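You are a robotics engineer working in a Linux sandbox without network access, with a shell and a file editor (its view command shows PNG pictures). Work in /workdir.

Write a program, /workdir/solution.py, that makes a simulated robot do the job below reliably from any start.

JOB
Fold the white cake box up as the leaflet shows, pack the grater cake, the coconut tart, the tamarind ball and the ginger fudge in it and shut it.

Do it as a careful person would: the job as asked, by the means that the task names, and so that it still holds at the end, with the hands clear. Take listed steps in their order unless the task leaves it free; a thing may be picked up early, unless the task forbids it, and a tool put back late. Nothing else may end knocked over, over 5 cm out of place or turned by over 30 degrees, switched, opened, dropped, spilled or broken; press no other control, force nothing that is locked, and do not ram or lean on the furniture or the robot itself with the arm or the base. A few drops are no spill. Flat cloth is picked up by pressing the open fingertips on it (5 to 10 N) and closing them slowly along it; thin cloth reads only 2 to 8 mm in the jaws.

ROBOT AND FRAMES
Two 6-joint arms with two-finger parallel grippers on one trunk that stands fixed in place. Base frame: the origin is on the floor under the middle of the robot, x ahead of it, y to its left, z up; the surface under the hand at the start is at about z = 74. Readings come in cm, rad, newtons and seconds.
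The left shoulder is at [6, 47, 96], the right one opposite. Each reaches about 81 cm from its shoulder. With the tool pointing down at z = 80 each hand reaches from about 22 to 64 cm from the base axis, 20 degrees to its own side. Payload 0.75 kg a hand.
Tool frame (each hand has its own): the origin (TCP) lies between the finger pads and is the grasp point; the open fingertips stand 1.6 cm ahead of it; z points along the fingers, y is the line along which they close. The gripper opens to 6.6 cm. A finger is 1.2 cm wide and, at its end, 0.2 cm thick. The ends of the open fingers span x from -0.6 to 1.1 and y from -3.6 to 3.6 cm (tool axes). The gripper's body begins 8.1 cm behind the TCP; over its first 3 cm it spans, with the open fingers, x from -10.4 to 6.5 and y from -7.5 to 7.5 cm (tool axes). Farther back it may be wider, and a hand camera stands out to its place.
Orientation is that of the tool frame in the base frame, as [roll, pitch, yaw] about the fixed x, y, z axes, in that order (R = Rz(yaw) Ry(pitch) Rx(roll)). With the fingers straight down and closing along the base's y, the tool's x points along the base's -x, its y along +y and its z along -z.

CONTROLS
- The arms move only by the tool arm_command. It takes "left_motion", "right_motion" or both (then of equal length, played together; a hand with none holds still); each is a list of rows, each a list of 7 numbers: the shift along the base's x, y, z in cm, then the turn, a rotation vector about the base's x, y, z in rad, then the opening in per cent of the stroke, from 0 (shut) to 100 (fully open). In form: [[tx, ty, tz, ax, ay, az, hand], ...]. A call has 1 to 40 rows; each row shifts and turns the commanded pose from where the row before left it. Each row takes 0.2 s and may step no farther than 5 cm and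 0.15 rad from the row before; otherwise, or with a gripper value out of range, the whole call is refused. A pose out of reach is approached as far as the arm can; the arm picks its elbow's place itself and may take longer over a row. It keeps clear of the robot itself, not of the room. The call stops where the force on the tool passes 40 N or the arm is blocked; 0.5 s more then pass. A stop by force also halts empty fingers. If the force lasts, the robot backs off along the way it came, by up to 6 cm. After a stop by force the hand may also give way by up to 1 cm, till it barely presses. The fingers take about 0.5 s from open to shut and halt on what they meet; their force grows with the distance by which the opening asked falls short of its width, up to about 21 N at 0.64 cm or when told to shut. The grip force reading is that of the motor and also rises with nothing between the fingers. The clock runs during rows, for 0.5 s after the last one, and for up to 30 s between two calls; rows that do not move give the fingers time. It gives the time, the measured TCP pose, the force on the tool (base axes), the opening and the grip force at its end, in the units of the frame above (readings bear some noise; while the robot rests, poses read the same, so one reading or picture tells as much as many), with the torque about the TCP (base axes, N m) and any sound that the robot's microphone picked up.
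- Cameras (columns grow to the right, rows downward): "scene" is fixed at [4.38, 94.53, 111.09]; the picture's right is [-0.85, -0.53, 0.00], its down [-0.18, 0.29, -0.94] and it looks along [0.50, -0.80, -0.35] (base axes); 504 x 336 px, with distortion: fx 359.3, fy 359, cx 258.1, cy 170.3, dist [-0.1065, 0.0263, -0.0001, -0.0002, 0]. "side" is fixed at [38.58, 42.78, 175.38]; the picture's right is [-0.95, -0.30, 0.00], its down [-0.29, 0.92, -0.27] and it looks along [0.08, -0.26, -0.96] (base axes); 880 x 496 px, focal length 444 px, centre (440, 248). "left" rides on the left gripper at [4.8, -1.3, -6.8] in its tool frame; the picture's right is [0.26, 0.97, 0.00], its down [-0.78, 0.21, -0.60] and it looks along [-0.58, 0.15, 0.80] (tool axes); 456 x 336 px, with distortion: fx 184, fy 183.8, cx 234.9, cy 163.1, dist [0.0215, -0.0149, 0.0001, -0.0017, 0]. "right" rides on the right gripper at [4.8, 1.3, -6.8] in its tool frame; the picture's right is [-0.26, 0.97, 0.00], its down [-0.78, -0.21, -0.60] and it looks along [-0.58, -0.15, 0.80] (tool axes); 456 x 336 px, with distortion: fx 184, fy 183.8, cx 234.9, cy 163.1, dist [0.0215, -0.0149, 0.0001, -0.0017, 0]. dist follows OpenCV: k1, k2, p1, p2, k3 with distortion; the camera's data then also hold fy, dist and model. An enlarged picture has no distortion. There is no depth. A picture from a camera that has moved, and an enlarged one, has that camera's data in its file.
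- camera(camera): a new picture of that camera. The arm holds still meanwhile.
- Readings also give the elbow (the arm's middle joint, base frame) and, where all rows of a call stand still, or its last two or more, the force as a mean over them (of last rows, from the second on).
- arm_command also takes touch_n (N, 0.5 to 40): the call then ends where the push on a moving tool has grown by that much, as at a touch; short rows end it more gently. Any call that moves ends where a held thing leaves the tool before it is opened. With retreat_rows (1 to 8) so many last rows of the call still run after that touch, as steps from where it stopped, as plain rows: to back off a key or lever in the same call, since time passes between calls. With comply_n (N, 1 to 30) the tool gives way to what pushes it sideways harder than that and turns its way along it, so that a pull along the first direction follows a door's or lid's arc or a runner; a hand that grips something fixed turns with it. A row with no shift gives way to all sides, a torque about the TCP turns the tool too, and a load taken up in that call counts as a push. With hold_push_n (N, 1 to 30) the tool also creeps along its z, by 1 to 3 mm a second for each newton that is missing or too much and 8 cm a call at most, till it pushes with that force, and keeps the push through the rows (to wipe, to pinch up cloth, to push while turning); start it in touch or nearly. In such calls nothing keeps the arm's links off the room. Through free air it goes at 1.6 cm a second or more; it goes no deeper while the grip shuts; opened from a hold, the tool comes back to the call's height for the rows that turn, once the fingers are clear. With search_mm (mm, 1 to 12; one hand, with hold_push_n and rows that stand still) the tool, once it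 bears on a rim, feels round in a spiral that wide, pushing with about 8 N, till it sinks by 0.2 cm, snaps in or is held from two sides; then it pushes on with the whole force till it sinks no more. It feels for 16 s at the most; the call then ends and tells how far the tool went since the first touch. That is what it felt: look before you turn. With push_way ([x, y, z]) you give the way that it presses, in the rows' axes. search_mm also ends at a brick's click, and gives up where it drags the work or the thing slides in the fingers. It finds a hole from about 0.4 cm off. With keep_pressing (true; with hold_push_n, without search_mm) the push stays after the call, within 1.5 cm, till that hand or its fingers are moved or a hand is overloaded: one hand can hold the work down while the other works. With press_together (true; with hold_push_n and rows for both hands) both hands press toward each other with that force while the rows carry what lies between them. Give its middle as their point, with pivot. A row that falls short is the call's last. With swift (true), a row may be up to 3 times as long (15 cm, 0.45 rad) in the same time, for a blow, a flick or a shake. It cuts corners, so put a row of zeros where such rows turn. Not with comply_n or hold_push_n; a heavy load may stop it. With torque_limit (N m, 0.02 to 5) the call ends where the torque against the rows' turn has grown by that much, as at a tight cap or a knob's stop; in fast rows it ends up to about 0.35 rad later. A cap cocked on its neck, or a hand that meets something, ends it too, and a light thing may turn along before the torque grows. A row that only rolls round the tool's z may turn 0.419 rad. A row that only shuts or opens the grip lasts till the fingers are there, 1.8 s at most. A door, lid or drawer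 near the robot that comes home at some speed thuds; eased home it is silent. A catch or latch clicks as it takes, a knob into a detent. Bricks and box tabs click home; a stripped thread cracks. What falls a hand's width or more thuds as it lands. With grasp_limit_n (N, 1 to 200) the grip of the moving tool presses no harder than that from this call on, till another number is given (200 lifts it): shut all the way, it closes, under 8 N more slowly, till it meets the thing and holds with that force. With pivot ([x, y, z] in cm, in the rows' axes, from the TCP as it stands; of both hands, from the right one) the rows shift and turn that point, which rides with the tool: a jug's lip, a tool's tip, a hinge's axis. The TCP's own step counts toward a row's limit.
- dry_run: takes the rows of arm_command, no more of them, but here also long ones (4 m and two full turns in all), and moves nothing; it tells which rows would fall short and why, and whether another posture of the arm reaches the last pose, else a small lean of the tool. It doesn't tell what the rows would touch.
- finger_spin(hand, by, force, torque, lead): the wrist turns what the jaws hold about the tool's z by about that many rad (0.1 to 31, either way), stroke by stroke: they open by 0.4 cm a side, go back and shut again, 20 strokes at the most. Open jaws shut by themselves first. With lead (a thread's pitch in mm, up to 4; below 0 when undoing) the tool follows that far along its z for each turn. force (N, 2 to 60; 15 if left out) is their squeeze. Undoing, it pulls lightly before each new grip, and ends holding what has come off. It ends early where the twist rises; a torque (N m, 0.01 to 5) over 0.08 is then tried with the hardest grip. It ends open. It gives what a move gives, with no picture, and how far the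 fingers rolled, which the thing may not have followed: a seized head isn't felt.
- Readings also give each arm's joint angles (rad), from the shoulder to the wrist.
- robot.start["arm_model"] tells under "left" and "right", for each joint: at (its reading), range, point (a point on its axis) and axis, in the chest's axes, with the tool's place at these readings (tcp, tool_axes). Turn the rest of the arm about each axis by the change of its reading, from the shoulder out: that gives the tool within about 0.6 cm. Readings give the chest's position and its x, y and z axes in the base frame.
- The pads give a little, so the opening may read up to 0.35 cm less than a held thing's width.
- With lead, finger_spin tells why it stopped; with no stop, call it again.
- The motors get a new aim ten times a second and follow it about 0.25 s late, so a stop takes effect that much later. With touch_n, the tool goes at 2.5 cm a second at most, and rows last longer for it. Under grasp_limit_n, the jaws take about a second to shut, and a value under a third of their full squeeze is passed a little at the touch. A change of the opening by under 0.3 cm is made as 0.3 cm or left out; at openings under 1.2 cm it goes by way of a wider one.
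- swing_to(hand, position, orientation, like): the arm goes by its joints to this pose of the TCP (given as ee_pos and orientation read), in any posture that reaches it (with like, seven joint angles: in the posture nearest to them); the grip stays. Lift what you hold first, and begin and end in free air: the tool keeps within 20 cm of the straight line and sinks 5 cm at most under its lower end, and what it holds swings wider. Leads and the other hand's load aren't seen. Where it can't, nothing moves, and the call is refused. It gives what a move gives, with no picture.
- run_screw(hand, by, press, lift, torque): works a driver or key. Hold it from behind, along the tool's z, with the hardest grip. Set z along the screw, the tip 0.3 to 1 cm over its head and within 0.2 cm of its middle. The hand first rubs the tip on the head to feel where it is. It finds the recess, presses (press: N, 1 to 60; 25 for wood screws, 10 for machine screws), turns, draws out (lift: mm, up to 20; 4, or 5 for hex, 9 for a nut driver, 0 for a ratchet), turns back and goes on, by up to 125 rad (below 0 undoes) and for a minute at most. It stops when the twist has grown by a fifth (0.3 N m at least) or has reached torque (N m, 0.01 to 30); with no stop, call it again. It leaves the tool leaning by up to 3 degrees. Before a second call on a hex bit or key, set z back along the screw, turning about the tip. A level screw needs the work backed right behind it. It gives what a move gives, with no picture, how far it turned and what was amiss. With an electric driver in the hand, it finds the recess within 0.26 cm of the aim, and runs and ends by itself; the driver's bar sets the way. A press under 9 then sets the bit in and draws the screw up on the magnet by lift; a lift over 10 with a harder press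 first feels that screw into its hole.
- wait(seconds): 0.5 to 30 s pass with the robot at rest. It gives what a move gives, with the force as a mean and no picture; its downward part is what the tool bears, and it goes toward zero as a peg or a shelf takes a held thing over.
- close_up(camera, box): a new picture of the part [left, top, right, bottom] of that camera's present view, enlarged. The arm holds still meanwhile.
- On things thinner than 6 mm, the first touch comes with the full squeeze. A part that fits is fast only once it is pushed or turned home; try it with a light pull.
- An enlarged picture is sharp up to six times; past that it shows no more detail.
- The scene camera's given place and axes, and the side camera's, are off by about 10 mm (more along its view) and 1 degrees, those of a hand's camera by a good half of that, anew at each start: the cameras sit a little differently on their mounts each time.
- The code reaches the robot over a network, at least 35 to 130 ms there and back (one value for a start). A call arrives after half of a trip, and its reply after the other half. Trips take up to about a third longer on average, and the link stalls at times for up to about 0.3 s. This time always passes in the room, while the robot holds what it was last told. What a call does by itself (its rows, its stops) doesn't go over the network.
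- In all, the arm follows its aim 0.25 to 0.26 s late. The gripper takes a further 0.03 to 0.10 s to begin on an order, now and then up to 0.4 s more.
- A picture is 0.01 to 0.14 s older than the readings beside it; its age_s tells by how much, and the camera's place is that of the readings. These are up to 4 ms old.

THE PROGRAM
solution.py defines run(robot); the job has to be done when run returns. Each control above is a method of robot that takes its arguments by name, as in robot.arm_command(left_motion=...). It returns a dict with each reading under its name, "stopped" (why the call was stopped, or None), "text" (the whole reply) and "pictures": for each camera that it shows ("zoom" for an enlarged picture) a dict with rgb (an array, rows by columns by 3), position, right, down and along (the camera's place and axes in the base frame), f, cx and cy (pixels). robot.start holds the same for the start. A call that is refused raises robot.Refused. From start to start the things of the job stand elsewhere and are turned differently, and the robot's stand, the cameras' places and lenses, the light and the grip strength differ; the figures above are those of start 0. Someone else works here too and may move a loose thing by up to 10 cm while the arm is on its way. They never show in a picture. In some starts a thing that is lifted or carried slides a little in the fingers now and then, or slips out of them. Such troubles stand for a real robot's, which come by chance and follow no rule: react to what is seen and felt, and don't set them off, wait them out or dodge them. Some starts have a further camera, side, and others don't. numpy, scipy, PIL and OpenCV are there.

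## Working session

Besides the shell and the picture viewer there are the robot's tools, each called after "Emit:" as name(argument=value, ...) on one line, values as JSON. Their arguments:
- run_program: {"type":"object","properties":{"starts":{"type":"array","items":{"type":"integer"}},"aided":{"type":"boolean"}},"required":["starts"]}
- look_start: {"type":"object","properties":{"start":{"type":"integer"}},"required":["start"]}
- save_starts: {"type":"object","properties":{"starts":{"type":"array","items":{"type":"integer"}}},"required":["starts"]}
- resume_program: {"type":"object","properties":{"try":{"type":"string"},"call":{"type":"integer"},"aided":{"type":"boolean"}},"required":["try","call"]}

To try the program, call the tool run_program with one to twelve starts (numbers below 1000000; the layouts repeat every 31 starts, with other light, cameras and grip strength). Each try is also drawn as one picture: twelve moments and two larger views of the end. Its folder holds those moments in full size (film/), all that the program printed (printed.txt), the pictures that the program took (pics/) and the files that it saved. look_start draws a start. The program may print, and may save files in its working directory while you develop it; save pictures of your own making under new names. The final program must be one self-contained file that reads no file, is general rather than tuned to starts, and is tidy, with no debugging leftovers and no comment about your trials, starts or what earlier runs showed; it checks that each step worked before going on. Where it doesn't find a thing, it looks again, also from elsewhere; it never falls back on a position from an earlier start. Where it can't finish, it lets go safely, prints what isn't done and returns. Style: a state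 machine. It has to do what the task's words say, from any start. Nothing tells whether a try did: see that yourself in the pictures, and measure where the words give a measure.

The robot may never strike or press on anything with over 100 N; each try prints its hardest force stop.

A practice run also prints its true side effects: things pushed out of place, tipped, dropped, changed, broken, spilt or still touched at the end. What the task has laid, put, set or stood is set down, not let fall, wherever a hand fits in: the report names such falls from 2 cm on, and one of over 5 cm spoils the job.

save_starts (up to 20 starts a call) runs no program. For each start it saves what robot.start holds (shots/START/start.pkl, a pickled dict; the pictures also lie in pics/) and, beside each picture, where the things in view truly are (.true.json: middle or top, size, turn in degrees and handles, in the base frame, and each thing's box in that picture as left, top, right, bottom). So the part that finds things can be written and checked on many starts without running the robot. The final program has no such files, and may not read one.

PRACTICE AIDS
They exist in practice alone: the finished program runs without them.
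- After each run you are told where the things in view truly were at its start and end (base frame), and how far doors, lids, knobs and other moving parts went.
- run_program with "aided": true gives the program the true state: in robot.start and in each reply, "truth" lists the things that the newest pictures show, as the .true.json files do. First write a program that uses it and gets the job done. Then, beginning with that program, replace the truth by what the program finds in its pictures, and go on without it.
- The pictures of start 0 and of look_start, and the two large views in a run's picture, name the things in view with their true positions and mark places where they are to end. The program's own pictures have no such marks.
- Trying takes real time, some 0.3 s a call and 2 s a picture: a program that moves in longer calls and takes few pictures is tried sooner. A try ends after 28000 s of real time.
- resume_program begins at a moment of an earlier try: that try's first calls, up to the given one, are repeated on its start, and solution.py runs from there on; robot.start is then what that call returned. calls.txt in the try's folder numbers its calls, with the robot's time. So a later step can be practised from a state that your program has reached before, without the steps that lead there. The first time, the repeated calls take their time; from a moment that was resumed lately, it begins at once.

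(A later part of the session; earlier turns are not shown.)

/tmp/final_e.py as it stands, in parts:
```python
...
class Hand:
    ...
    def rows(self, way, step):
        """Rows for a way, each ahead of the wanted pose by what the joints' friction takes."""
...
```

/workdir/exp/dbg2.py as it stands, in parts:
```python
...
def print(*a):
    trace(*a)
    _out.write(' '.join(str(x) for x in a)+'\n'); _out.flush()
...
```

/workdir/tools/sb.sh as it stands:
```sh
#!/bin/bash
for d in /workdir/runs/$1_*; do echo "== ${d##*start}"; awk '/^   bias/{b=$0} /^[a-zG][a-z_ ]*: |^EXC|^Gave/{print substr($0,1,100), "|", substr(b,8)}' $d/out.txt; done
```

```bash
cd /workdir; cat > solution.py <<'E'
def run(robot):
    print(robot.start['text'][:1500])
    for c in ('scene','side'):
        try: robot.camera(camera=c)
        except Exception as e: print(e)
E
ls runs/232_start4011/pics | head -5; grep -n "def catch_way" -A28 src/ways.py; sed -n 1,60p src/ways.py
```

```text
000_left.json
000_left.png
000_right.json
000_right.png
000_scene.json
88:def catch_way(box, down, name, top, along, sway, end_sway, flip):
89-    """Astride a panel's raised edge, shut on it, and round with it about its crease, which by then lies as in `down`."""
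90-    angle, depth, radius = box.folds[name], DEPTH[name], DEPTH[name] - OVERLAP
91-    cut, lean = Section(*box.crease(name, along), sway, flip), np.clip(75 - angle, 10, 25)
92-    back = polar(90 - lean)
93-    under = polar(angle, depth) + [0, CARD / 2] + polar(-lean, np.interp(angle, (20, 60), (.6, 1.5))) - (depth - radius + .2) * back
94-    under += max(0, TABLE + .5 - cut.place(under)[2]) * np.array([.1, 1])
95-    way = [cut.at(point, lean, STROKE) for point in (under + 6 * back + [.7, 0], under + [.7, 0], under)]
96-    way.append(cut.pinch(90 - lean, radius, rows=12))
97-    for a in (86, 98, 110, min(top, 122), 100 if top > 122 else 70):
98-        cut = Section(*down.crease(name, along), np.interp(a, (70, 98), (sway, end_sway)), flip)
99-        way.append(cut.pinch(a, radius, height=.3))
100-    return way + (flatten_way(cut, depth, top) if top > 122 else [cut.pinch(70, r, 3.5, 3) for r in (radius, radius + 9)])
101-
102-
103-def flatten_way(cut, depth, top):
104-    """The inner finger goes to stand on the card, while the outer one sweeps a standing panel over and lets it rise."""
105-    def span(point, rows=4):
106-        d = point - np.array([-5.1, CARD])
107-        return cut.at(point, -np.degrees(np.arctan2(d[1], d[0])), min(np.linalg.norm(d), STROKE), rows=rows)
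108-    radius = depth - 1.15
109-    way = [(*above(span((.7, radius - .4)), .6), 10), span((-1.2, radius - .6))]
110-    way += [span(polar(angle, radius + .1) + [0, CARD], 5) for angle in (144, 152, top)]
111-    return way + [cut.at(point, 0, 4, rows=4) for point in (polar(130, depth - .6), (1.2, depth - .5), (1.2, 10))]
112-
113-
114-def ear_way(box, name, top, sway, end_sway, flip):
115-    """Astride a standing ear from above, shut on it, round about its upright crease and back to square."""
116-    side, end = np.sign(PANELS[name][3][1])


# ---------------------------------------------------------------- ways of the hands

OUTER, MIDDLE, INNER = 1, 0, -1
FRONT = ('front wall', 'wall top', 'inner wall')
OVERLAP, HOLD = 1.8, 2.8
SPOTS = {'grater cake': (3.1, 2.2), 'coconut tart': (-3, -2.9), 'tamarind ball': (3.2, -3), 'ginger fudge': (-3.1, 3.2)}
SWAYS = (0, -10, 10, -20, 20, -30, 30)


class Section:
    """Hand poses in a cut across a crease. A point is (out from the crease, up); a lean tips the hand outward,
    a sway tips it along the crease, and a flip rolls it half round."""

    def __init__(self, point, axes, sway=0, flip=False):
        self.point, self.axes, self.sway, self.flip = point, axes, sway, flip

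    def place(self, point):
        return self.point + self.axes @ [-point[0], 0, point[1]]

    def at(self, point, lean=0, opening=0, finger=OUTER, rows=1):
        """The pose that puts one fingertip, or the middle between both, at a point."""
        (c, s), (cos, sin) = polar(lean), polar(self.sway)
        across = self.axes @ [c, 0, s]
        R = frame(self.axes @ [cos * s, sin, -cos * c], across) @ (FLIP if self.flip else np.eye(3))
        return self.place(point) + finger * across * opening / 2 - TIP * R[:, 2], R, opening, rows

    def pinch(self, angle, radius, opening=0, rows=1, height=CARD / 2):
        """The pose of fingers astride a panel folded by an angle, their tips at a radius from the crease."""
        return self.at(polar(angle, radius) + [0, height], 90 - angle, opening, MIDDLE, rows)

    def local(self, place):
        return ((place - self.point) @ self.axes)[::2] * [-1, 1]

    def where(self, hand, finger=OUTER):
        across = hand.R[:, 1] * np.sign(hand.R[:, 1] @ self.axes[:, 0])
        return self.local(hand.tip - finger * across * hand.width / 2)


def above(pose, height):
    return (pose[0] + height * UP, *pose[1:3])


def lowest_tip(p, R, opening):
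    return p[2] + TIP * R[2, 2] - abs(R[2, 1]) * opening / 2


def stay(rows):
    return None, None, None, rows


def swayed(sways=SWAYS, cost=.003):
    return {(sway, flip): abs(sway) * cost for sway in sways for flip in (False, True)}


def pointing(spot, heading, lean, flip, opening=0.):
    """Both fingertips level at a spot, the fingers pointing down and toward a heading."""
    return Section(spot, yawed(heading - 90), lean, flip).at((0, 0), 0, opening, MIDDLE)
```

Emit:
resume_program(try="232_start4011", call=493)

```text
start 4011: the program ran to its end; ended at 757 s after 2 calls; force stops 1, the hardest at 40 N; side effects: sweet tray was pushed out of place; sweet box flap is still touched; picture: runs/234_start4011/film.png
truly, at the start (base frame, cm): white cake box middle [50.4, 23.8, 74.1], turned -4.0 degrees; grater cake middle [51.1, -2.7, 75.5], turned -165.0 degrees; white cake box inside top [50.4, 24.0, 74.3], turned -4.0 degrees; coconut tart middle [43.3, -4.3, 75.4], turned -169.0 degrees; tamarind ball middle [52.8, -10.9, 75.7], turned -169.0 degrees; ginger fudge middle [45.0, -12.5, 75.4], turned -89.0 degrees; white cake box left back ear middle [40.5, 35.5, 74.1], turned to 0.0 degrees (shut 90.0, open 0.0); white cake box back wall middle [51.1, 34.9, 74.1], turned to -0.0 degrees (shut 90.0, open 0.0); white cake box left side middle [39.8, 24.5, 74.1], turned to 0.0 degrees (shut 90.0, open 0.0); white cake box left lid wing middle [42.2, 46.4, 74.1], turned to 0.0 degrees (shut 90.0, open 0.0); white cake box lid middle [51.7, 45.5, 74.1], turned to 0.0 degrees (shut 90.0, open 0.0); white cake box right back ear middle [61.6, 34.2, 74.1], turned to 0.0 degrees (shut 90.0, open 0.0); white cake box right side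 middle [61.0, 23.1, 74.1], turned to 0.0 degrees (shut 90.0, open 0.0); white cake box front wall middle [49.7, 12.7, 74.1], turned to -0.0 degrees (shut 90.0, open 0.0); white cake box left front ear middle [39.1, 13.2, 74.1], turned to -0.0 degrees (shut 90.0, open 0.0); white cake box wall top middle [49.5, 9.9, 74.1], turned to -0.0 degrees (shut 90.0, open 0.0)
truly, at the end (base frame, cm): white cake box middle [38.6, 11.2, 74.1], turned -19.0 degrees; grater cake middle [53.1, -9.4, 75.5], turned -164.0 degrees; white cake box inside top [38.7, 11.4, 74.3], turned -19.0 degrees; coconut tart middle [45.3, -11.0, 75.4], turned -168.0 degrees; tamarind ball middle [54.9, -17.6, 75.7], turned -168.0 degrees; ginger fudge middle [46.9, -19.7, 75.4], turned -91.0 degrees; white cake box lid flap middle [49.0, 41.0, 77.7], turned to 13.0 degrees (shut 90.0, open 0.0); white cake box inner wall middle [36.0, 3.7, 76.7], turned to 91.1 degrees (shut 90.0, open 0.0); white cake box front wall middle [35.7, 3.0, 76.6], turned to 89.4 degrees (shut 90.0, open 0.0); white cake box wall top middle [35.9, 3.4, 79.1], turned to 88.1 degrees (shut 90.0, open 0.0); white cake box right front ear middle [40.8, 1.6, 76.6], turned to 89.6 degrees (shut 90.0, open 0.0); white cake box left front ear middle [30.9, 5.1, 76.6], turned to 89.6 degrees (shut 90.0, open 0.0); white cake box right side middle [46.3, 8.5, 76.6], turned to 89.9 degrees (shut 90.0, open 0.0); white cake box left side middle [30.9, 13.9, 76.6], turned to 89.7 degrees (shut 90.0, open 0.0); white cake box lid middle [45.8, 31.6, 75.5], turned to 9.7 degrees (shut 90.0, open 0.0); white cake box right back ear middle [46.5, 17.5, 76.6], turned to 85.4 degrees (shut 90.0, open 0.0)
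truly, parts that move: white cake box left back ear turns from 90 (shut) to 0 (open) degrees: 0 at the start, -27.8 to 156.7 on the way, 84.7 at the end; white cake box back wall turns from 90 (shut) to 0 (open) degrees: -0 at the start, -2.7 to 56.9 on the way, 3.8 at the end; white cake box left side turns from 90 (shut) to 0 (open) degrees: 0 at the start, 0 to 148.1 on the way, 89.7 at the end; white cake box left lid wing turns from 90 (shut) to 0 (open) degrees: 0 at the start, 0 to 172 on the way, 102.9 at the end; white cake box lid turns from 90 (shut) to 0 (open) degrees: 0 at the start, 0 to 55.9 on the way, 9.7 at the end; white cake box right back ear turns from 90 (shut) to 0 (open) degrees: 0 at the start, -38.8 to 157.6 on the way, 85.4 at the end; white cake box right side turns from 90 (shut) to 0 (open) degrees: 0 at the start, 0 to 151 on the way, 89.9 at the end; white cake box front wall turns from 90 (shut) to 0 (open) degrees: -0 at the start, -3.4 to 90.8 on the way, 89.4 at the end
time_s: 756.8
left_ee_pos: [49.43, 41.35, 78.7]
left_orientation: [-2.798, 0.009, 2.768]
left_ft_force: [2.0, 0.1, 1.0]
left_wrist_torque: [-0.14, 0.34, -0.11]
left_width: 2.39
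left_grasp_force: 5.1
left_joint angles: [-0.014, 0.635, 0.0, 1.625, 0.374, 1.038, -0.606]
left_elbow: [28.58, 47.31, 116.6]
right_ee_pos: [37.69, 8.91, 76.33]
right_orientation: [-3.133, 0.536, -2.054]
right_ft_force: [-4.4, -8.1, 1.0]
right_wrist_torque: [0.2, -0.18, 0.03]
right_width: 0.0
right_grasp_force: 0.0
right_joint angles: [1.052, 0.96, 0.0, 1.126, 0.019, 0.52, -0.047]
right_elbow: [19.92, -22.69, 108.29]
left joints allow a turn about the tool's z of: [2.443, -3.665]
chest position: [-0.0, -0.01, 95.99]
chest axes: [[1.0, 0.0, 0.0], [0.0, 1.0, 0.0], [0.0, 0.0, 1.0]]
stops so far: 1, the hardest at 40 N
stopped in row 8 (right hand): the force on the tool passed its limit at 40 N (the readings are from after the stop); the commanded pose is now the measured one
```

```bash
cd /workdir; ls runs/234_start4011/pics runs/234_start4011/film | tail -30; cat > solution.py <<'E'
def run(robot):
    print(robot.start['text'][:900])
E
```

```text
runs/234_start4011/film:
00_0s.png
01_32s.png
02_75s.png
03_103s.png
04_145s.png
05_183s.png
06_259s.png
07_331s.png
08_465s.png
09_575s.png
10_750s.png
11_757s.png

runs/234_start4011/pics:
544_scene.json
544_scene.png
545_side.json
545_side.png
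```

Emit:
resume_program(try="232_start4011", call=492)

```text
start 4011: the program ran to its end; ended at 755 s after 0 calls; force stops 0; side effects: sweet tray was pushed out of place; sweet box is still touched; sweet box inner is still touched; picture: runs/235_start4011/film.png
truly, at the start (base frame, cm): white cake box middle [50.4, 23.8, 74.1], turned -4.0 degrees; grater cake middle [51.1, -2.7, 75.5], turned -165.0 degrees; white cake box inside top [50.4, 24.0, 74.3], turned -4.0 degrees; coconut tart middle [43.3, -4.3, 75.4], turned -169.0 degrees; tamarind ball middle [52.8, -10.9, 75.7], turned -169.0 degrees; ginger fudge middle [45.0, -12.5, 75.4], turned -89.0 degrees; white cake box left back ear middle [40.5, 35.5, 74.1], turned to 0.0 degrees (shut 90.0, open 0.0); white cake box back wall middle [51.1, 34.9, 74.1], turned to -0.0 degrees (shut 90.0, open 0.0); white cake box left side middle [39.8, 24.5, 74.1], turned to 0.0 degrees (shut 90.0, open 0.0); white cake box left lid wing middle [42.2, 46.4, 74.1], turned to 0.0 degrees (shut 90.0, open 0.0); white cake box lid middle [51.7, 45.5, 74.1], turned to 0.0 degrees (shut 90.0, open 0.0); white cake box right back ear middle [61.6, 34.2, 74.1], turned to 0.0 degrees (shut 90.0, open 0.0); white cake box right side middle [61.0, 23.1, 74.1], turned to 0.0 degrees (shut 90.0, open 0.0); white cake box front wall middle [49.7, 12.7, 74.1], turned to -0.0 degrees (shut 90.0, open 0.0); white cake box left front ear middle [39.1, 13.2, 74.1], turned to -0.0 degrees (shut 90.0, open 0.0); white cake box wall top middle [49.5, 9.9, 74.1], turned to -0.0 degrees (shut 90.0, open 0.0)
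truly, at the end (base frame, cm): white cake box middle [38.7, 11.3, 74.1], turned -19.0 degrees; grater cake middle [53.1, -9.4, 75.5], turned -164.0 degrees; white cake box inside top [38.8, 11.5, 74.3], turned -19.0 degrees; coconut tart middle [45.3, -11.0, 75.4], turned -168.0 degrees; tamarind ball middle [54.9, -17.6, 75.7], turned -168.0 degrees; ginger fudge middle [46.9, -19.7, 75.4], turned -91.0 degrees; white cake box lid flap middle [49.2, 41.3, 76.0], turned to 0.8 degrees (shut 90.0, open 0.0); white cake box inner wall middle [36.1, 3.8, 76.7], turned to 91.1 degrees (shut 90.0, open 0.0); white cake box front wall middle [35.9, 3.1, 76.6], turned to 89.4 degrees (shut 90.0, open 0.0); white cake box wall top middle [36.0, 3.4, 79.1], turned to 88.1 degrees (shut 90.0, open 0.0); white cake box left front ear middle [31.0, 5.1, 76.6], turned to 89.6 degrees (shut 90.0, open 0.0); white cake box right front ear middle [40.9, 1.7, 76.6], turned to 89.6 degrees (shut 90.0, open 0.0); white cake box left side middle [31.0, 14.0, 76.6], turned to 89.7 degrees (shut 90.0, open 0.0); white cake box right side middle [46.4, 8.6, 76.6], turned to 89.9 degrees (shut 90.0, open 0.0); white cake box lid middle [45.9, 31.8, 75.0], turned to 3.8 degrees (shut 90.0, open 0.0); white cake box right lid wing middle [52.8, 29.5, 76.9], turned to 102.7 degrees (shut 90.0, open 0.0)
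truly, parts that move: white cake box left back ear turns from 90 (shut) to 0 (open) degrees: 0 at the start, -27.8 to 156.7 on the way, 84.7 at the end; white cake box back wall turns from 90 (shut) to 0 (open) degrees: -0 at the start, -2.7 to 56.9 on the way, 3.8 at the end; white cake box left side turns from 90 (shut) to 0 (open) degrees: 0 at the start, 0 to 148.1 on the way, 89.7 at the end; white cake box left lid wing turns from 90 (shut) to 0 (open) degrees: 0 at the start, 0 to 172 on the way, 102.9 at the end; white cake box lid turns from 90 (shut) to 0 (open) degrees: 0 at the start, 0 to 55.9 on the way, 3.8 at the end; white cake box right back ear turns from 90 (shut) to 0 (open) degrees: 0 at the start, -38.8 to 157.6 on the way, 85.4 at the end; white cake box right side turns from 90 (shut) to 0 (open) degrees: 0 at the start, 0 to 151 on the way, 89.9 at the end; white cake box front wall turns from 90 (shut) to 0 (open) degrees: -0 at the start, -3.4 to 90.8 on the way, 89.4 at the end
time_s: 754.9
left_ee_pos: [49.34, 40.67, 76.95]
left_orientation: [-2.782, 0.005, 2.768]
left_ft_force: [-9.8, 0.7, 1.6]
left_wrist_torque: [0.11, -0.14, -0.04]
left_width: 6.59
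left_grasp_force: 0.0
left_joint angles: [-0.005, 0.677, 0.0, 1.623, 0.396, 1.012, -0.621]
left_elbow: [29.38, 47.11, 115.6]
right_ee_pos: [37.7, 8.93, 76.28]
right_orientation: [-3.129, 0.536, -2.051]
right_ft_force: [-3.9, -7.9, 15.3]
right_still pressing with: 11
right_wrist_torque: [-0.03, -0.02, 0.04]
right_width: 0.0
right_grasp_force: 18.9
right_joint angles: [1.052, 0.962, 0.0, 1.126, 0.014, 0.518, -0.044]
right_elbow: [19.92, -22.69, 108.29]
left joints allow a turn about the tool's z of: [2.443, -3.665]
chest position: [-0.02, -0.02, 95.99]
chest axes: [[1.0, 0.0, 0.0002], [0.0, 1.0, 0.0001], [-0.0002, -0.0001, 1.0]]
```

View /workdir/runs/234_start4011/film.png

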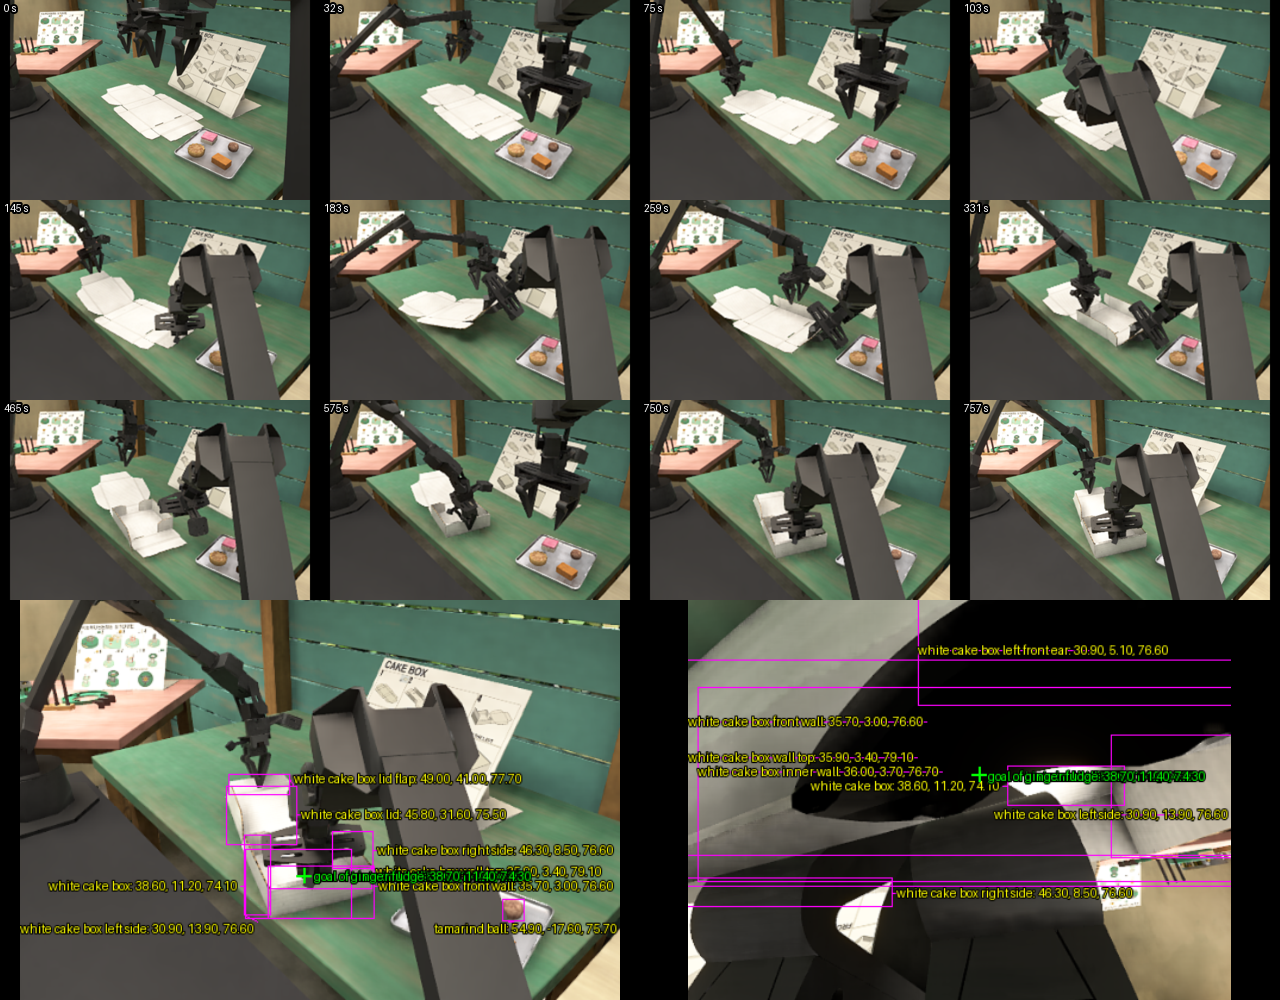

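```bash
cd /workdir; for r in 212 215 218 220 232; do echo "== $r $(ls -d runs/${r}_* | wc -l)"; grep -H "stopped in row" runs/${r}_*/printed.txt | cut -c1-110; done; for r in 227 229 230; do echo "== $r"; grep -H "stopped in row" runs/${r}_*/out.txt | cut -c1-110; done; echo; grep -h -A8 "raise_flap lid flap t" runs/22[1-9]*/trace.txt runs/230*/trace.txt | grep -B1 " 12r " | cut -c1-130 | head -90
```

```text
== 212 12
runs/212_start1010/printed.txt:turn_front_ear right front ear: stopped in row 9 (left hand): the force on the 
== 215 12
== 218 12
runs/218_start2039/printed.txt:raise_side left side: stopped in row 6 (left hand): the arm was blocked (hand o
== 220 12
runs/220_start3009/printed.txt:pack tamarind ball: stopped in row 7 (right hand): the held thing left the tool
runs/220_start3017/printed.txt:shut: stopped in row 5 (left hand): the force on the tool passed its limit at 4
runs/220_start3017/printed.txt:shut: stopped in row 16 (right hand): the force on the tool passed its limit at
runs/220_start3017/printed.txt:shut: stopped in row 6 (left hand): the force on the tool passed its limit at 4
runs/220_start3017/printed.txt:shut: stopped in row 5 (left hand): the force on the tool passed its limit at 4
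runs/220_start3017/printed.txt:shut: stopped in row 5 (left hand): the force on the tool passed its limit at 4
runs/220_start3017/printed.txt:shut: stopped in row 5 (left hand): the force on the tool passed its limit at 4
== 232 12
runs/232_start4011/printed.txt:raise_flap lid flap: stopped in row 8 (right hand): the force on the tool passe
runs/232_start4016/printed.txt:raise_flap lid flap: stopped in row 9 (right hand): the force on the tool passe
runs/232_start4029/printed.txt:take_front: stopped in row 8 (left hand): the force on the tool passed its limi
== 227
runs/227_start3007/out.txt:raise_flap lid flap: stopped in row 4 (right hand): the force on the tool passed it
runs/227_start3009/out.txt:raise_wing left lid wing: stopped in row 2 (left hand): the force on the tool passe
runs/227_start3012/out.txt:raise_wing left lid wing: stopped in row 2 (left hand): the force on the tool passe
runs/227_start3012/out.txt:pack ginger fudge: stopped in row 7 (right hand): the held thing left the tool; the
runs/227_start3017/out.txt:lift_lid: stopped in row 2 (left hand): the force on the tool passed its limit at 4
runs/227_start3031/out.txt:raise_flap lid flap: stopped in row 12 (right hand): the force on the tool passed i
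== 229
runs/229_start2018/out.txt:raise_wing left lid wing: stopped in row 2 (left hand): the force on the tool passe
runs/229_start2032/out.txt:raise_wing left lid wing: stopped in row 2 (left hand): the force on the tool passe
runs/229_start2032/out.txt:raise_wing left lid wing: stopped in row 2 (left hand): the force on the tool passe
runs/229_start2032/out.txt:raise_wing left lid wing: stopped in row 2 (left hand): the force on the tool passe
runs/229_start2041/out.txt:raise_wing left lid wing: stopped in row 2 (left hand): the force on the tool passe
== 230
runs/230_start2043/out.txt:lift_lid: stopped in row 1 (left hand): the force on the tool passed its limit at 4
runs/230_start2043/out.txt:lift_lid: stopped in row 2 (left hand): the force on the tool passed its limit at 4
runs/230_start2043/out.txt:lift_lid: stopped in row 2 (left hand): the force on the tool passed its limit at 4
runs/230_start2043/out.txt:lift_lid: stopped in row 2 (left hand): the force on the tool passed its limit at 4
runs/230_start2043/out.txt:lift_lid: stopped in row 2 (left hand): the force on the tool passed its limit at 4

489 2r l w6.56 (0.1 27.4 2.6) (0.0 33.5 0.4) F 3 1 4
490 12r l w0.48 (-0.3 30.9 3.6) F -1 1 -6
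--
456 8r l w6.59 (1.1 11.0 14.5) (-1.1 17.2 14.7) F -12 3 0
457 12r r w0.00 (0.0 -2.7 6.6) F 0 -5 3
--
523 8r l w6.57 (1.2 10.9 14.9) (-1.0 17.1 15.1) F -10 4 -1
524 12r r w0.00 (0.0 -2.6 7.0) F 1 3 4
--
514 2r l w6.56 (-0.0 27.3 2.7) (-0.0 33.5 0.5) F 2 1 4
515 12r l w0.22 (0.1 30.4 3.8) F 8 2 -5
--
474 2r l w6.57 (-0.0 27.5 2.6) (-0.1 33.7 0.4) F 0 3 8
475 12r l w0.68 (0.2 30.7 3.5) F -3 1 -6
--
463 2r l w6.58 (0.0 27.4 2.7) (0.0 33.6 0.5) F 3 2 3
464 12r l w0.39 (0.1 30.1 3.5) F -2 -5 -7
--
517 2r l w6.61 (0.0 27.3 3.0) (-0.0 33.4 0.4) F 2 2 4
518 12r l w0.65 (-0.0 30.4 2.6) F -4 -6 -6
--
467 2r l w6.60 (0.1 27.4 2.8) (0.0 33.6 0.4) F 2 3 4
468 12r l w0.43 (-0.3 30.6 3.0) F 1 -1 -6
--
481 2r l w6.55 (0.2 27.6 2.9) (0.2 33.7 0.5) F -8 -3 3
482 12r STOP l w0.41 (-0.2 30.8 3.2) F -1 -1 1
--
490 8r l w6.61 (1.5 10.8 15.8) (-0.9 17.0 15.9) F -10 3 0
491 12r r w0.00 (-0.0 -2.6 6.1) F 0 -4 3
--
514 2r l w6.61 (0.1 27.4 2.6) (0.1 33.6 0.4) F 1 1 4 | r (-0.2 -1.8 0.2) 0 -6 14
515 12r l w0.31 (0.1 30.8 3.5) F -1 2 -6 | r (-0.2 -1.8 0.2) 0 -6 13
--
549 8r l w6.59 (1.3 11.1 15.0) (-1.2 17.2 15.1) F -11 2 -1
550 12r r w0.00 (-0.3 -2.7 6.1) F 0 -9 2
--
483 2r l w6.56 (-0.1 26.8 5.2) (-0.1 33.3 4.3) F 1 2 4 | r (0.3 -1.9 1.0) 0 1 14
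484 12r l w0.44 (0.2 29.7 7.2) F 0 0 -6 | r (0.3 -1.9 1.1) 2 0 15
--
487 2r l w6.59 (-2.9 27.5 2.8) (-2.9 33.6 0.5) F -2 -2 -6 | r (-0.0 -2.0 0.4) 0 0 14
488 12r l w0.19 (-3.0 30.9 3.6) F 8 6 -5 | r (-0.0 -2.0 0.4) 0 -6 13
--
470 2r l w6.60 (0.0 27.5 2.8) (0.0 33.7 0.5) F 3 2 3 | r (0.1 -1.4 0.7) 0 -2 13
471 12r l w0.20 (-0.0 30.5 3.2) F -1 -2 -6 | r (0.2 -1.4 0.7) -1 -1 12
--
477 2r l w6.55 (-0.1 27.3 2.6) (-0.1 33.5 0.5) F -2 0 4 | r (-0.1 -2.1 1.1) 0 -3 14
478 12r l w0.46 (0.2 30.3 3.9) F 2 -1 -6 | r (-0.1 -2.1 1.1) 0 -4 14
--
479 6rP l w6.59 (-0.1 27.9 2.5) (-0.1 34.1 0.3) F -2 4 4 | r (0.2 -1.8 0.7) -1 -3 16
480 12r l w0.19 (0.1 30.3 3.6) F 5 3 -6 | r (0.3 -1.8 0.7) 0 0 13
--
473 2r l w6.60 (-0.1 27.0 3.8) (-0.1 33.4 2.2) F 12 4 -4 | r (-0.1 -1.7 0.7) 1 -4 15
474 12r l w0.23 (-0.0 29.7 5.6) F -4 -4 -7 | r (-0.1 -1.7 0.8) 0 -4 12
--
481 6rP l w6.58 (0.2 27.5 1.8) (0.1 33.7 -0.3) F 4 3 2 | r (-0.2 -1.7 0.3) 0 1 13
482 12r l w0.46 (-0.1 30.5 3.5) F -2 0 -7 | r (-0.2 -1.7 0.3) 1 -2 13
--
462 6rP l w6.57 (-3.0 27.4 1.9) (-3.0 33.6 -0.4) F 1 1 -1 | r (0.0 -2.1 0.5) -1 -3 14
463 12r l w0.42 (-2.9 30.8 3.4) F 2 1 -5 | r (0.0 -2.1 0.5) 0 -4 13
--
633 6rP l w6.61 (0.2 27.9 2.5) (0.3 34.1 0.2) F 10 8 1 | r (-0.1 -2.0 0.4) 0 -5 15
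634 12r l w0.20 (-0.0 30.5 2.7) F -3 1 -5 | r (-0.2 -2.0 0.4) -1 -8 14
--
566 6rP l w6.59 (0.2 27.8 2.2) (0.3 33.8 -0.4) F 10 4 -2 | r (0.0 -1.9 0.7) 0 -2 13
567 12r l w0.21 (-0.4 30.8 2.2) F 4 3 -6 | r (-0.0 -2.0 0.7) 0 -1 14
--
695 6rP l w6.57 (-0.0 28.3 2.2) (-0.2 34.3 -0.4) F 0 6 2 | r (-0.0 -1.8 0.6) 1 -1 15
696 12r l w0.17 (-0.0 30.9 2.5) F 5 8 -1 | r (0.0 -2.0 0.6) 0 -3 14
--
588 6rP l w6.57 (0.3 27.5 2.6) (0.2 33.7 0.4) F -9 -2 5 | r (-0.1 -1.6 0.4) -1 -4 14
589 12r l w0.39 (-0.1 30.4 3.7) F 8 2 -5 | r (-0.1 -1.6 0.4) 0 -5 13
```

```bash
cd /workdir; cat > solution.py <<'E'
import numpy as np
LIFT=0
def run(robot):
    a=np.radians(-19); y=np.array([-np.sin(a),np.cos(a),0])
    def go(d,n,w0,w1):
        r=robot.arm_command(left_motion=[[*map(float,d/n),0,0,0,float(w0+(w1-w0)*(k+1)/n)] for k in range(n)])
        print(r['stopped'] and r['stopped'][:60],r['left_ee_pos'],r['left_width'],r['left_ft_force'],r['right_ft_force']); return r
    if LIFT: go(np.array([0,0,LIFT+.3]),2,100,100)
    go(-.75*y+[0,0,2.9-(LIFT+.3 if LIFT else 0)],12,100,0)
E
```

```text
(no output)
```

Emit:
resume_program(try="232_start4011", call=492)

```text
start 4011: the program ran to its end; ended at 758 s after 1 calls; force stops 0; side effects: sweet tray was pushed out of place; sweet box is still touched; sweet box flap is still touched; picture: runs/236_start4011/film.png
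truly, at the start (base frame, cm): white cake box middle [50.4, 23.8, 74.1], turned -4.0 degrees; grater cake middle [51.1, -2.7, 75.5], turned -165.0 degrees; white cake box inside top [50.4, 24.0, 74.3], turned -4.0 degrees; coconut tart middle [43.3, -4.3, 75.4], turned -169.0 degrees; tamarind ball middle [52.8, -10.9, 75.7], turned -169.0 degrees; ginger fudge middle [45.0, -12.5, 75.4], turned -89.0 degrees; white cake box left back ear middle [40.5, 35.5, 74.1], turned to 0.0 degrees (shut 90.0, open 0.0); white cake box back wall middle [51.1, 34.9, 74.1], turned to -0.0 degrees (shut 90.0, open 0.0); white cake box left side middle [39.8, 24.5, 74.1], turned to 0.0 degrees (shut 90.0, open 0.0); white cake box left lid wing middle [42.2, 46.4, 74.1], turned to 0.0 degrees (shut 90.0, open 0.0); white cake box lid middle [51.7, 45.5, 74.1], turned to 0.0 degrees (shut 90.0, open 0.0); white cake box right back ear middle [61.6, 34.2, 74.1], turned to 0.0 degrees (shut 90.0, open 0.0); white cake box right side middle [61.0, 23.1, 74.1], turned to 0.0 degrees (shut 90.0, open 0.0); white cake box front wall middle [49.7, 12.7, 74.1], turned to -0.0 degrees (shut 90.0, open 0.0); white cake box left front ear middle [39.1, 13.2, 74.1], turned to -0.0 degrees (shut 90.0, open 0.0); white cake box wall top middle [49.5, 9.9, 74.1], turned to -0.0 degrees (shut 90.0, open 0.0)
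truly, at the end (base frame, cm): white cake box middle [38.7, 11.3, 74.1], turned -19.0 degrees; grater cake middle [53.1, -9.4, 75.5], turned -164.0 degrees; white cake box inside top [38.8, 11.4, 74.3], turned -19.0 degrees; coconut tart middle [45.3, -11.0, 75.4], turned -168.0 degrees; tamarind ball middle [54.9, -17.6, 75.7], turned -168.0 degrees; ginger fudge middle [46.9, -19.7, 75.4], turned -91.0 degrees; white cake box lid flap middle [48.6, 40.1, 77.6], turned to 64.7 degrees (shut 90.0, open 0.0); white cake box inner wall middle [36.1, 3.7, 76.7], turned to 91.1 degrees (shut 90.0, open 0.0); white cake box front wall middle [35.9, 3.1, 76.6], turned to 89.4 degrees (shut 90.0, open 0.0); white cake box wall top middle [36.0, 3.4, 79.1], turned to 88.1 degrees (shut 90.0, open 0.0); white cake box left front ear middle [31.0, 5.1, 76.6], turned to 89.6 degrees (shut 90.0, open 0.0); white cake box left side middle [31.0, 13.9, 76.6], turned to 89.7 degrees (shut 90.0, open 0.0); white cake box right side middle [46.4, 8.6, 76.6], turned to 89.9 degrees (shut 90.0, open 0.0); white cake box lid middle [45.7, 31.8, 74.9], turned to 5.3 degrees (shut 90.0, open 0.0); white cake box right lid wing middle [52.7, 29.6, 76.8], turned to 102.7 degrees (shut 90.0, open 0.0); white cake box left lid wing middle [38.9, 34.3, 76.8], turned to 102.9 degrees (shut 90.0, open 0.0)
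truly, parts that move: white cake box left back ear turns from 90 (shut) to 0 (open) degrees: 0 at the start, 0 to 0 on the way, 0 at the end; white cake box back wall turns from 90 (shut) to 0 (open) degrees: -0 at the start, -0 to -0 on the way, -0 at the end; white cake box left side turns from 90 (shut) to 0 (open) degrees: 0 at the start, 0 to 89.7 on the way, 89.7 at the end; white cake box left lid wing turns from 90 (shut) to 0 (open) degrees: 0 at the start, 0 to 102.9 on the way, 102.9 at the end; white cake box lid turns from 90 (shut) to 0 (open) degrees: 0 at the start, 0 to 5.3 on the way, 5.3 at the end; white cake box right back ear turns from 90 (shut) to 0 (open) degrees: 0 at the start, 0 to 0 on the way, 0 at the end; white cake box right side turns from 90 (shut) to 0 (open) degrees: 0 at the start, 0 to 89.9 on the way, 89.9 at the end; white cake box front wall turns from 90 (shut) to 0 (open) degrees: -0 at the start, -0 to 89.4 on the way, 89.4 at the end
None [49.02, 40.23, 78.64] 0.2 [0.9, 3.3, -4.6] [-0.3, -1.9, 14.3]
```

```bash
cd /workdir; cat > solution.py <<'E'
import numpy as np
def run(robot):
    a=np.radians(-19); y=np.array([-np.sin(a),np.cos(a),0])
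    d=-.6*y+[0,0,2.55]; rows=[[*map(float,d/12),0,0,0,100-100*(k+1)/12] for k in range(12)]
    rows[0][2]+=.8
    r=robot.arm_command(left_motion=rows)
    print(r['stopped'] and r['stopped'][:60],r['left_ee_pos'],r['left_width'],r['left_ft_force'],r['right_ft_force'])
E
```

```text
(no output)
```

Emit:
resume_program(try="232_start4011", call=492)

```text
start 4011: the program ran to its end; ended at 758 s after 1 calls; force stops 0; side effects: sweet tray was pushed out of place; sweet box is still touched; sweet box flap is still touched; picture: runs/237_start4011/film.png
truly, at the start (base frame, cm): white cake box middle [50.4, 23.8, 74.1], turned -4.0 degrees; grater cake middle [51.1, -2.7, 75.5], turned -165.0 degrees; white cake box inside top [50.4, 24.0, 74.3], turned -4.0 degrees; coconut tart middle [43.3, -4.3, 75.4], turned -169.0 degrees; tamarind ball middle [52.8, -10.9, 75.7], turned -169.0 degrees; ginger fudge middle [45.0, -12.5, 75.4], turned -89.0 degrees; white cake box left back ear middle [40.5, 35.5, 74.1], turned to 0.0 degrees (shut 90.0, open 0.0); white cake box back wall middle [51.1, 34.9, 74.1], turned to -0.0 degrees (shut 90.0, open 0.0); white cake box left side middle [39.8, 24.5, 74.1], turned to 0.0 degrees (shut 90.0, open 0.0); white cake box left lid wing middle [42.2, 46.4, 74.1], turned to 0.0 degrees (shut 90.0, open 0.0); white cake box lid middle [51.7, 45.5, 74.1], turned to 0.0 degrees (shut 90.0, open 0.0); white cake box right back ear middle [61.6, 34.2, 74.1], turned to 0.0 degrees (shut 90.0, open 0.0); white cake box right side middle [61.0, 23.1, 74.1], turned to 0.0 degrees (shut 90.0, open 0.0); white cake box front wall middle [49.7, 12.7, 74.1], turned to -0.0 degrees (shut 90.0, open 0.0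); white cake box left front ear middle [39.1, 13.2, 74.1], turned to -0.0 degrees (shut 90.0, open 0.0); white cake box wall top middle [49.5, 9.9, 74.1], turned to -0.0 degrees (shut 90.0, open 0.0)
truly, at the end (base frame, cm): white cake box middle [38.7, 11.3, 74.1], turned -19.0 degrees; grater cake middle [53.1, -9.4, 75.5], turned -164.0 degrees; white cake box inside top [38.8, 11.4, 74.3], turned -19.0 degrees; coconut tart middle [45.3, -11.0, 75.4], turned -168.0 degrees; tamarind ball middle [54.9, -17.6, 75.7], turned -168.0 degrees; ginger fudge middle [46.9, -19.7, 75.4], turned -91.0 degrees; white cake box lid flap middle [48.7, 40.1, 77.4], turned to 65.5 degrees (shut 90.0, open 0.0); white cake box inner wall middle [36.1, 3.8, 76.7], turned to 91.1 degrees (shut 90.0, open 0.0); white cake box front wall middle [35.9, 3.1, 76.6], turned to 89.4 degrees (shut 90.0, open 0.0); white cake box wall top middle [36.0, 3.4, 79.1], turned to 88.1 degrees (shut 90.0, open 0.0); white cake box left front ear middle [31.0, 5.1, 76.6], turned to 89.6 degrees (shut 90.0, open 0.0); white cake box left side middle [31.0, 14.0, 76.6], turned to 89.7 degrees (shut 90.0, open 0.0); white cake box right side middle [46.4, 8.6, 76.6], turned to 89.9 degrees (shut 90.0, open 0.0); white cake box lid middle [45.9, 31.8, 74.8], turned to 4.8 degrees (shut 90.0, open 0.0); white cake box right lid wing middle [52.8, 29.5, 76.7], turned to 102.7 degrees (shut 90.0, open 0.0); white cake box left lid wing middle [39.0, 34.3, 76.7], turned to 102.9 degrees (shut 90.0, open 0.0)
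truly, parts that move: white cake box left back ear turns from 90 (shut) to 0 (open) degrees: 0 at the start, 0 to 0 on the way, 0 at the end; white cake box back wall turns from 90 (shut) to 0 (open) degrees: -0 at the start, -0 to -0 on the way, -0 at the end; white cake box left side turns from 90 (shut) to 0 (open) degrees: 0 at the start, 0 to 89.7 on the way, 89.7 at the end; white cake box left lid wing turns from 90 (shut) to 0 (open) degrees: 0 at the start, 0 to 102.9 on the way, 102.9 at the end; white cake box lid turns from 90 (shut) to 0 (open) degrees: 0 at the start, 0 to 4.8 on the way, 4.8 at the end; white cake box right back ear turns from 90 (shut) to 0 (open) degrees: 0 at the start, 0 to 0 on the way, 0 at the end; white cake box right side turns from 90 (shut) to 0 (open) degrees: 0 at the start, 0 to 89.9 on the way, 89.9 at the end; white cake box front wall turns from 90 (shut) to 0 (open) degrees: -0 at the start, -0 to 89.4 on the way, 89.4 at the end
None [49.05, 40.45, 79.09] 0.2 [3.9, 3.5, -4.5] [-2.1, -5.2, 14.4]
```

```bash
cd /workdir; tools/sb.sh 233; sed -n 1,99p src/job.py; sed -n 132,137p src/job.py; sed -n 170,323p src/job.py
```

```text
== 4011
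EXC 515 ceback (most recent call last): | 
== 4016
survey: the sweets were not found | 
EXC 523 ceback (most recent call last): | 
== 4029
EXC 580 ceback (most recent call last): | 


# ---------------------------------------------------------------- the job

SIDES = ('right side', 'left side')
BACK_EARS, FRONT_EARS = ('left back ear', 'right back ear'), ('right front ear', 'left front ear')
WINGS = ('right lid wing', 'left lid wing')
CLOSED = 174

# How the front and the lid may stand after a step: name -> (angle, doubt)
ROLLED = {'front wall': (89.5, 1.5), 'wall top': (78, 5), 'inner wall': (101, 5)}
FRONTS = [ROLLED] + [{name: (angle, 9) for name, angle in zip(FRONT, angles)}
                     for angles in ((2, 5, 9), (47, 5, 8), (42, 38, 12), (15, 52, 12), (50, 58, 42))]
SHUT = {'back wall': (88, 2), 'lid': (94, 3), 'lid flap': (85, 2)}
AJAR = {'back wall': (86, 3), 'lid': (80, 4), 'lid flap': (88, 8)}
LIDS = [SHUT, AJAR] + [{'back wall': (wall, 9), 'lid': (lid, 9), 'lid flap': (55, 9)} for wall, lid in ((35, 12), (48, 32), (50, 55))]


class Job(Bench):
    """The states of the job. Each one ends with a look, so that what follows rests on what has really come about."""

    def __init__(self, robot):
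        super().__init__(robot)
        self.done, self.tries, self.failures, self.lost = set(), Counter(), defaultdict(Counter), None
        self.tray, self.home, self.sweets, self.grasp = None, None, {}, None

    # ------------------------------------------------------------ getting ready

    def find_blank(self):
        views, self.first = self.first, None
        if not views:
            self.withdraw(self.right)
            for y in (18, 36):
                self.left.fly((np.array([40., y + 8 * CHANCE.random(), 104]), yawed(CHANCE.uniform(-30, 30)) @ HANGING, STROKE), 28)
                views = (views or []) + [self.photo('left')]
            views += [self.photo(view.name) for view in self.fixed]
        if self.tracker.find_blank(views) and self.tracker.share > .72:
            self.room.find_leaflet(views)
            self.room.find_table(views)
            if self.room.foot is not None:
                self.done.add('found')

    def calibrate(self, hand, spots):
        """Learn the errors of an arm's joints from pictures of the blank in unlike postures, less one if they disagree."""
        tracker, used, views, agreed = self.tracker, [hand.q], [], True
        known = tracker.box, tracker.errors, tracker.P.copy()
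        for x, y, distance in spots:
            def worth(pose, q):
                return min(np.linalg.norm((q - other) * [1, 1, 1, 1, 1, .4]) for other in used) - .25 * np.abs(q - hand.q).max()
            if self.watch(hand, self.box.at(x, y), distance, worth):
                used.append(hand.q)
                views.append(self.photo(hand.name))
                if tracker.learn(views[-1:]) < .7:
                    agreed = False
                    self.peer()
                elif not self.tray:
                    self.room.find_table(views[-1:])
        if not agreed and len(views) > 2:
            tracker.learn(max(combinations(views, len(views) - 1), key=partial(tracker.learn, known=known)), known)

    def learn_left(self):
        self.withdraw(self.right)
        self.look()
        self.calibrate(self.left, ((0, 6, 24), (0, -8, 17), (0, 22, 17), (0, 2, 15), (0, 12, 20), (0, -4, 22)))
        self.done.add('left learnt')

    def learn_right(self):
        self.withdraw(self.left)
        self.calibrate(self.right, ((0, -12, 26), (0, -12, 17), (0, -8, 21), (0, -15, 15), (0, -10, 18)))
        self.withdraw(self.right)
        self.done.add('right learnt')

    def draw_blank(self, spot, goal):
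        """Draw the flat blank over the table by a spot on one of its small panels."""
        def way(box, *variant):
            return slide_way(box.at(*spot, CARD), goal + CARD * UP, *variant)
        poses, _ = self.approach(self.left, way, self.presses(self.left, self.box.at(*spot)))
        self.slide(self.left, poses, 5)
        self.expect(self.box.drawn(spot, goal), slide=1.5, turn=4)
        self.look()

    def lift_lid(self):
        """Bend the lid up a little, so that pressing on it will raise the front of the blank."""
        left, length = self.left, DEPTH['lid'] + DEPTH['lid flap']
        self.withdraw(left)
        self.hold_down(self.right, 'inner wall', 0, -16.5, 13)
        poses, _ = self.approach(left, lid_way, swayed((0, -10, 10), .01))
        cut = Section(*self.box.crease('lid'))
        left.reach(poses[1])
        self.skim(left, cut.axes @ [2.3, 0, 0], 12)
        angles = (0, 4, 9, 16, 25, 35, 47, 58)
        for a, b in zip(angles, angles[1:]):
            step = cut.place(polar(b, length)) - cut.place(polar(a, length))
            left.push([(left.p + step, None, None, 5)], 4, cut.point - cut.place(polar((a + b) / 2)))
        left.move([(left.p + cut.axes @ [-6, 0, -4], None, None, 5), (left.p + cut.axes @ [-10, 0, -3], None, None)])
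        self.expect(slide=.6, turn=2, folds={'lid': (14, 10), 'lid flap': (2, 5)})
        self.withdraw(self.right)
        self.look()

        self.right.move([self.front_at(ramp, 9)])
        self.lifted = True
        self.expect(ramp, slide=1, turn=2, bend=3,
                    folds={'lid': (16, 5), 'back wall': (0, 4), 'wall top': (6, 5), 'inner wall': (21, 5)})
        self.look()

        ears = {ear: (-16, 11) for ear in PANELS if PANELS[ear][0] == name}
        held = {'wall top': (12, 5), 'inner wall': (32, 5), **ears} if name in SIDES else {}
        self.expect(down, slide=.7, turn=2, bend=2, folds={name: (.6 * top - 3, 28), 'lid': (8, 6), 'back wall': (0, 3), **held})
        self.look()

    def raise_side(self, name):
        """The left side is taken farther back, as the gripper's body then points toward the hand that holds the front."""
        if self.box.folds[name] < 35:
            self.ramp()
        self.turn_up(name, (-2, -.5) if name == 'right side' else (0, 1.5), 170)

    def turn_ear(self, name):
        left = self.left

        def way(box, *variant):
            return ear_way(box, name, 163, *variant)
        variants = {(sway, end, flip): (abs(sway) + abs(sway - end) + abs(end)) * .002
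                    for sway, end, flip in product((0, 15, -15), (0, 15, -15), (False, True))}
        poses, _ = self.approach(left, way, variants)
        left.reach(poses[1], .25)
        left.move(poses[2:3])
        if left.width < .1:
            raise Setback('the %s was missed' % name)
        left.move(poses[3:13] + [stay(8)])
        left.move(poses[13:])
        left.shift(-.7 * UP, rows=3)
        left.let_go(3, 8)
        self.expect(slide=.5, turn=2, bend=2, folds={name: (80, 28)})
        self.look()

    def soften_back(self):
        """Bend the back crease once, since a fresh one is stiffer than the lid's and would not rise before it."""
        left, right = self.left, self.right
        self.hold_down(left, 'back wall', 0, 12.4, 10, {(self.box.yaw - 90 + turn, lean, flip): abs(turn) * .003 + abs(lean - 20) * .003
                                                        for turn in (0, -20, 20) for lean in (12, 20, 28) for flip in (False, True)})
        flat = self.box
        arc = [self.front_at(flat.tipped('back wall', angle), 2, angle / 3.5) for angle in np.linspace(0, 48, 8)]
        arc = [pose for pose in arc if right.kin.margin(right.kin.posture(*pose[:2]), *pose[:2]) > 0]
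        right.move(arc[1:] + [stay(5)])
        right.move(arc[-2::-1])
        left.shift(10 * UP)
        self.busy.discard(left)
        self.done.add('back softened')
        self.expect(slide=.7, turn=2, bend=3, folds={'back wall': (8, 7), 'lid': (8, 6)})
        self.look()

    def release_front(self):
        self.right.let_go(4, 5)
        self.grasp = None
        self.withdraw(self.right)
        self.expect(slide=.5, turn=2, folds={'wall top': (6, 6), 'inner wall': (12, 10)})
        self.look()

    # ------------------------------------------------------------ the front

    def carry(self, goal):
        """Slide the box to a new stand by its left side."""
        left = self.left
        self.withdraw(self.right)

        def way(box, *variant):
            return carry_way(box, goal, *variant)
        variants = {(along, sway, flip): abs(along - 3) * .01 + abs(sway) * .003
                    for along in (3, 0) for sway, flip in swayed(SWAYS[:5])}
        poses, _ = self.approach(left, way, variants)
        left.reach(poses[1], .3)
        left.move(poses[2:])
        left.reach(poses[3], .3)
        left.let_go(3.5, 8)
        self.expect(self.box.stood(*goal.origin[:2], goal.yaw), slide=1, turn=4, bend=2)
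        self.look()

    def stand_off(self):
        """Bring the left hand over the lid, where it leaves the front to the right hand."""
        self.busy.discard(self.left)
        self.left.fly((self.box.at(0, 14, self.headroom + 7), self.left.R, STROKE), self.headroom)

    def turn_front_ear(self, name):
        """Turn an ear in while the right hand keeps the front wall flat under it."""
        side, yaw = np.sign(PANELS[name][3][1][0]), self.box.yaw
        self.stand_off()
        variants = {(yaw + 88 - 12 * side + turn, lean, flip): abs(turn) * .003 + abs(lean - 38) * .01 + .05 * flip
                    for turn in (0, -15, 15) for lean in (32, 38, 44) for flip in (False, True)}
        self.hold_down(self.right, 'front wall', -5.7 if side > 0 else 6.7, -12.8, 8, variants)
        self.turn_ear(name)
        self.stand_off()
        self.busy.discard(self.right)
        self.right.shift(8 * UP)

    def lift_front(self):
        """Scoop up the flat front with the right hand while the left one holds the base."""
        right = self.right
        self.withdraw(right)
        self.hold_down(self.left, 'base', 0, 4.5, 12, self.presses(self.left, self.box.at(0, 4.5), leans=(10, 20, 28)))
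        poses, _ = self.approach(right, scoop_way, swayed())
        right.reach(poses[1], .3)
        self.skim(right, self.box.axes @ [0, 2.4, 0], 10)
        right.move(poses[2:-2] + [stay(8)])
        right.move(poses[-2:])
        self.busy.clear()
        self.left.shift(12 * UP)
        self.withdraw(right)
        self.expect(slide=.5, turn=2, bend=4, folds={'front wall': (45, 12)})
        self.look()

    def roll_front(self):
        """Raise the front wall, roll its top and the inner wall over the ears and click the tabs home."""
        left = self.left
        self.withdraw(self.right)
        poses, variant = self.approach(left, roll_way, swayed(SWAYS[:5]))
        left.reach(poses[1], .3)
        left.move(poses[2:5])
        left.push(poses[5:], 4)
        self.busy, cut = {left}, Section(*self.box.crease('front wall'), *variant)
        left.move(hand_over_way(cut, cut.where(left, MIDDLE)))
        self.expect(self.box.stood(*self.box.at(0, 1.9)[:2], self.box.yaw), slide=1, turn=3,
                    folds={'front wall': (78, 10), 'wall top': (66, 8), 'inner wall': (28, 12)})
        self.look()
        if self.box.folds['front wall'] < 60:
            raise Setback('the front wall fell back')
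        cut = Section(*self.box.crease('front wall'), *variant)
        poses = tuck_way(cut, cut.where(left, INNER)[0])
        for part in (poses[:4], poses[4:5], poses[5:7], poses[7:]):
            left.move(part)
        left.reach(poses[-1], .4)
        self.clicks = 0
        for _ in range(3):
            left.move(rock_way(cut, (0, 11)))
            if left.width < .55:
                raise Setback('the inner wall slipped away')
            left.push(rock_way(cut, (0, -14)), 6)
            if self.clicks >= 2:
                break
        left.move([(None, None, 3.5, 3), (left.p + 8 * UP, None, None, 3)])
        self.busy.clear()
        self.expect(slide=.7, turn=2, bend=3)
        self.look(outcomes=[ROLLED] if self.clicks >= 2 else FRONTS)

    def seat_front(self):
        """Press on the rolled wall's top, so that its tabs sit fully in their slots."""
        for x in (0, 4.5, -4.5):
            self.hold_down(self.left, 'wall top', x, -13.95, 15, {(self.box.yaw - 90, 0, flip): 0 for flip in (False, True)})
            self.lift_off(self.left)
            if self.clicks >= 2:
                break
        self.look(outcomes=[ROLLED] if self.clicks >= 2 else FRONTS)
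        if self.rolled:
            self.settled = {'wall top': (86, 1), 'inner wall': (93, 1), **dict.fromkeys(FRONT[:1] + FRONT_EARS + SIDES, (89.7, .3))}
            self.done.add('front seated')

    rolled = property(lambda self: self.box.folds['front wall'] > 82 and sum(self.box.folds[name] for name in FRONT) > 250)

    # ------------------------------------------------------------ the lid
```

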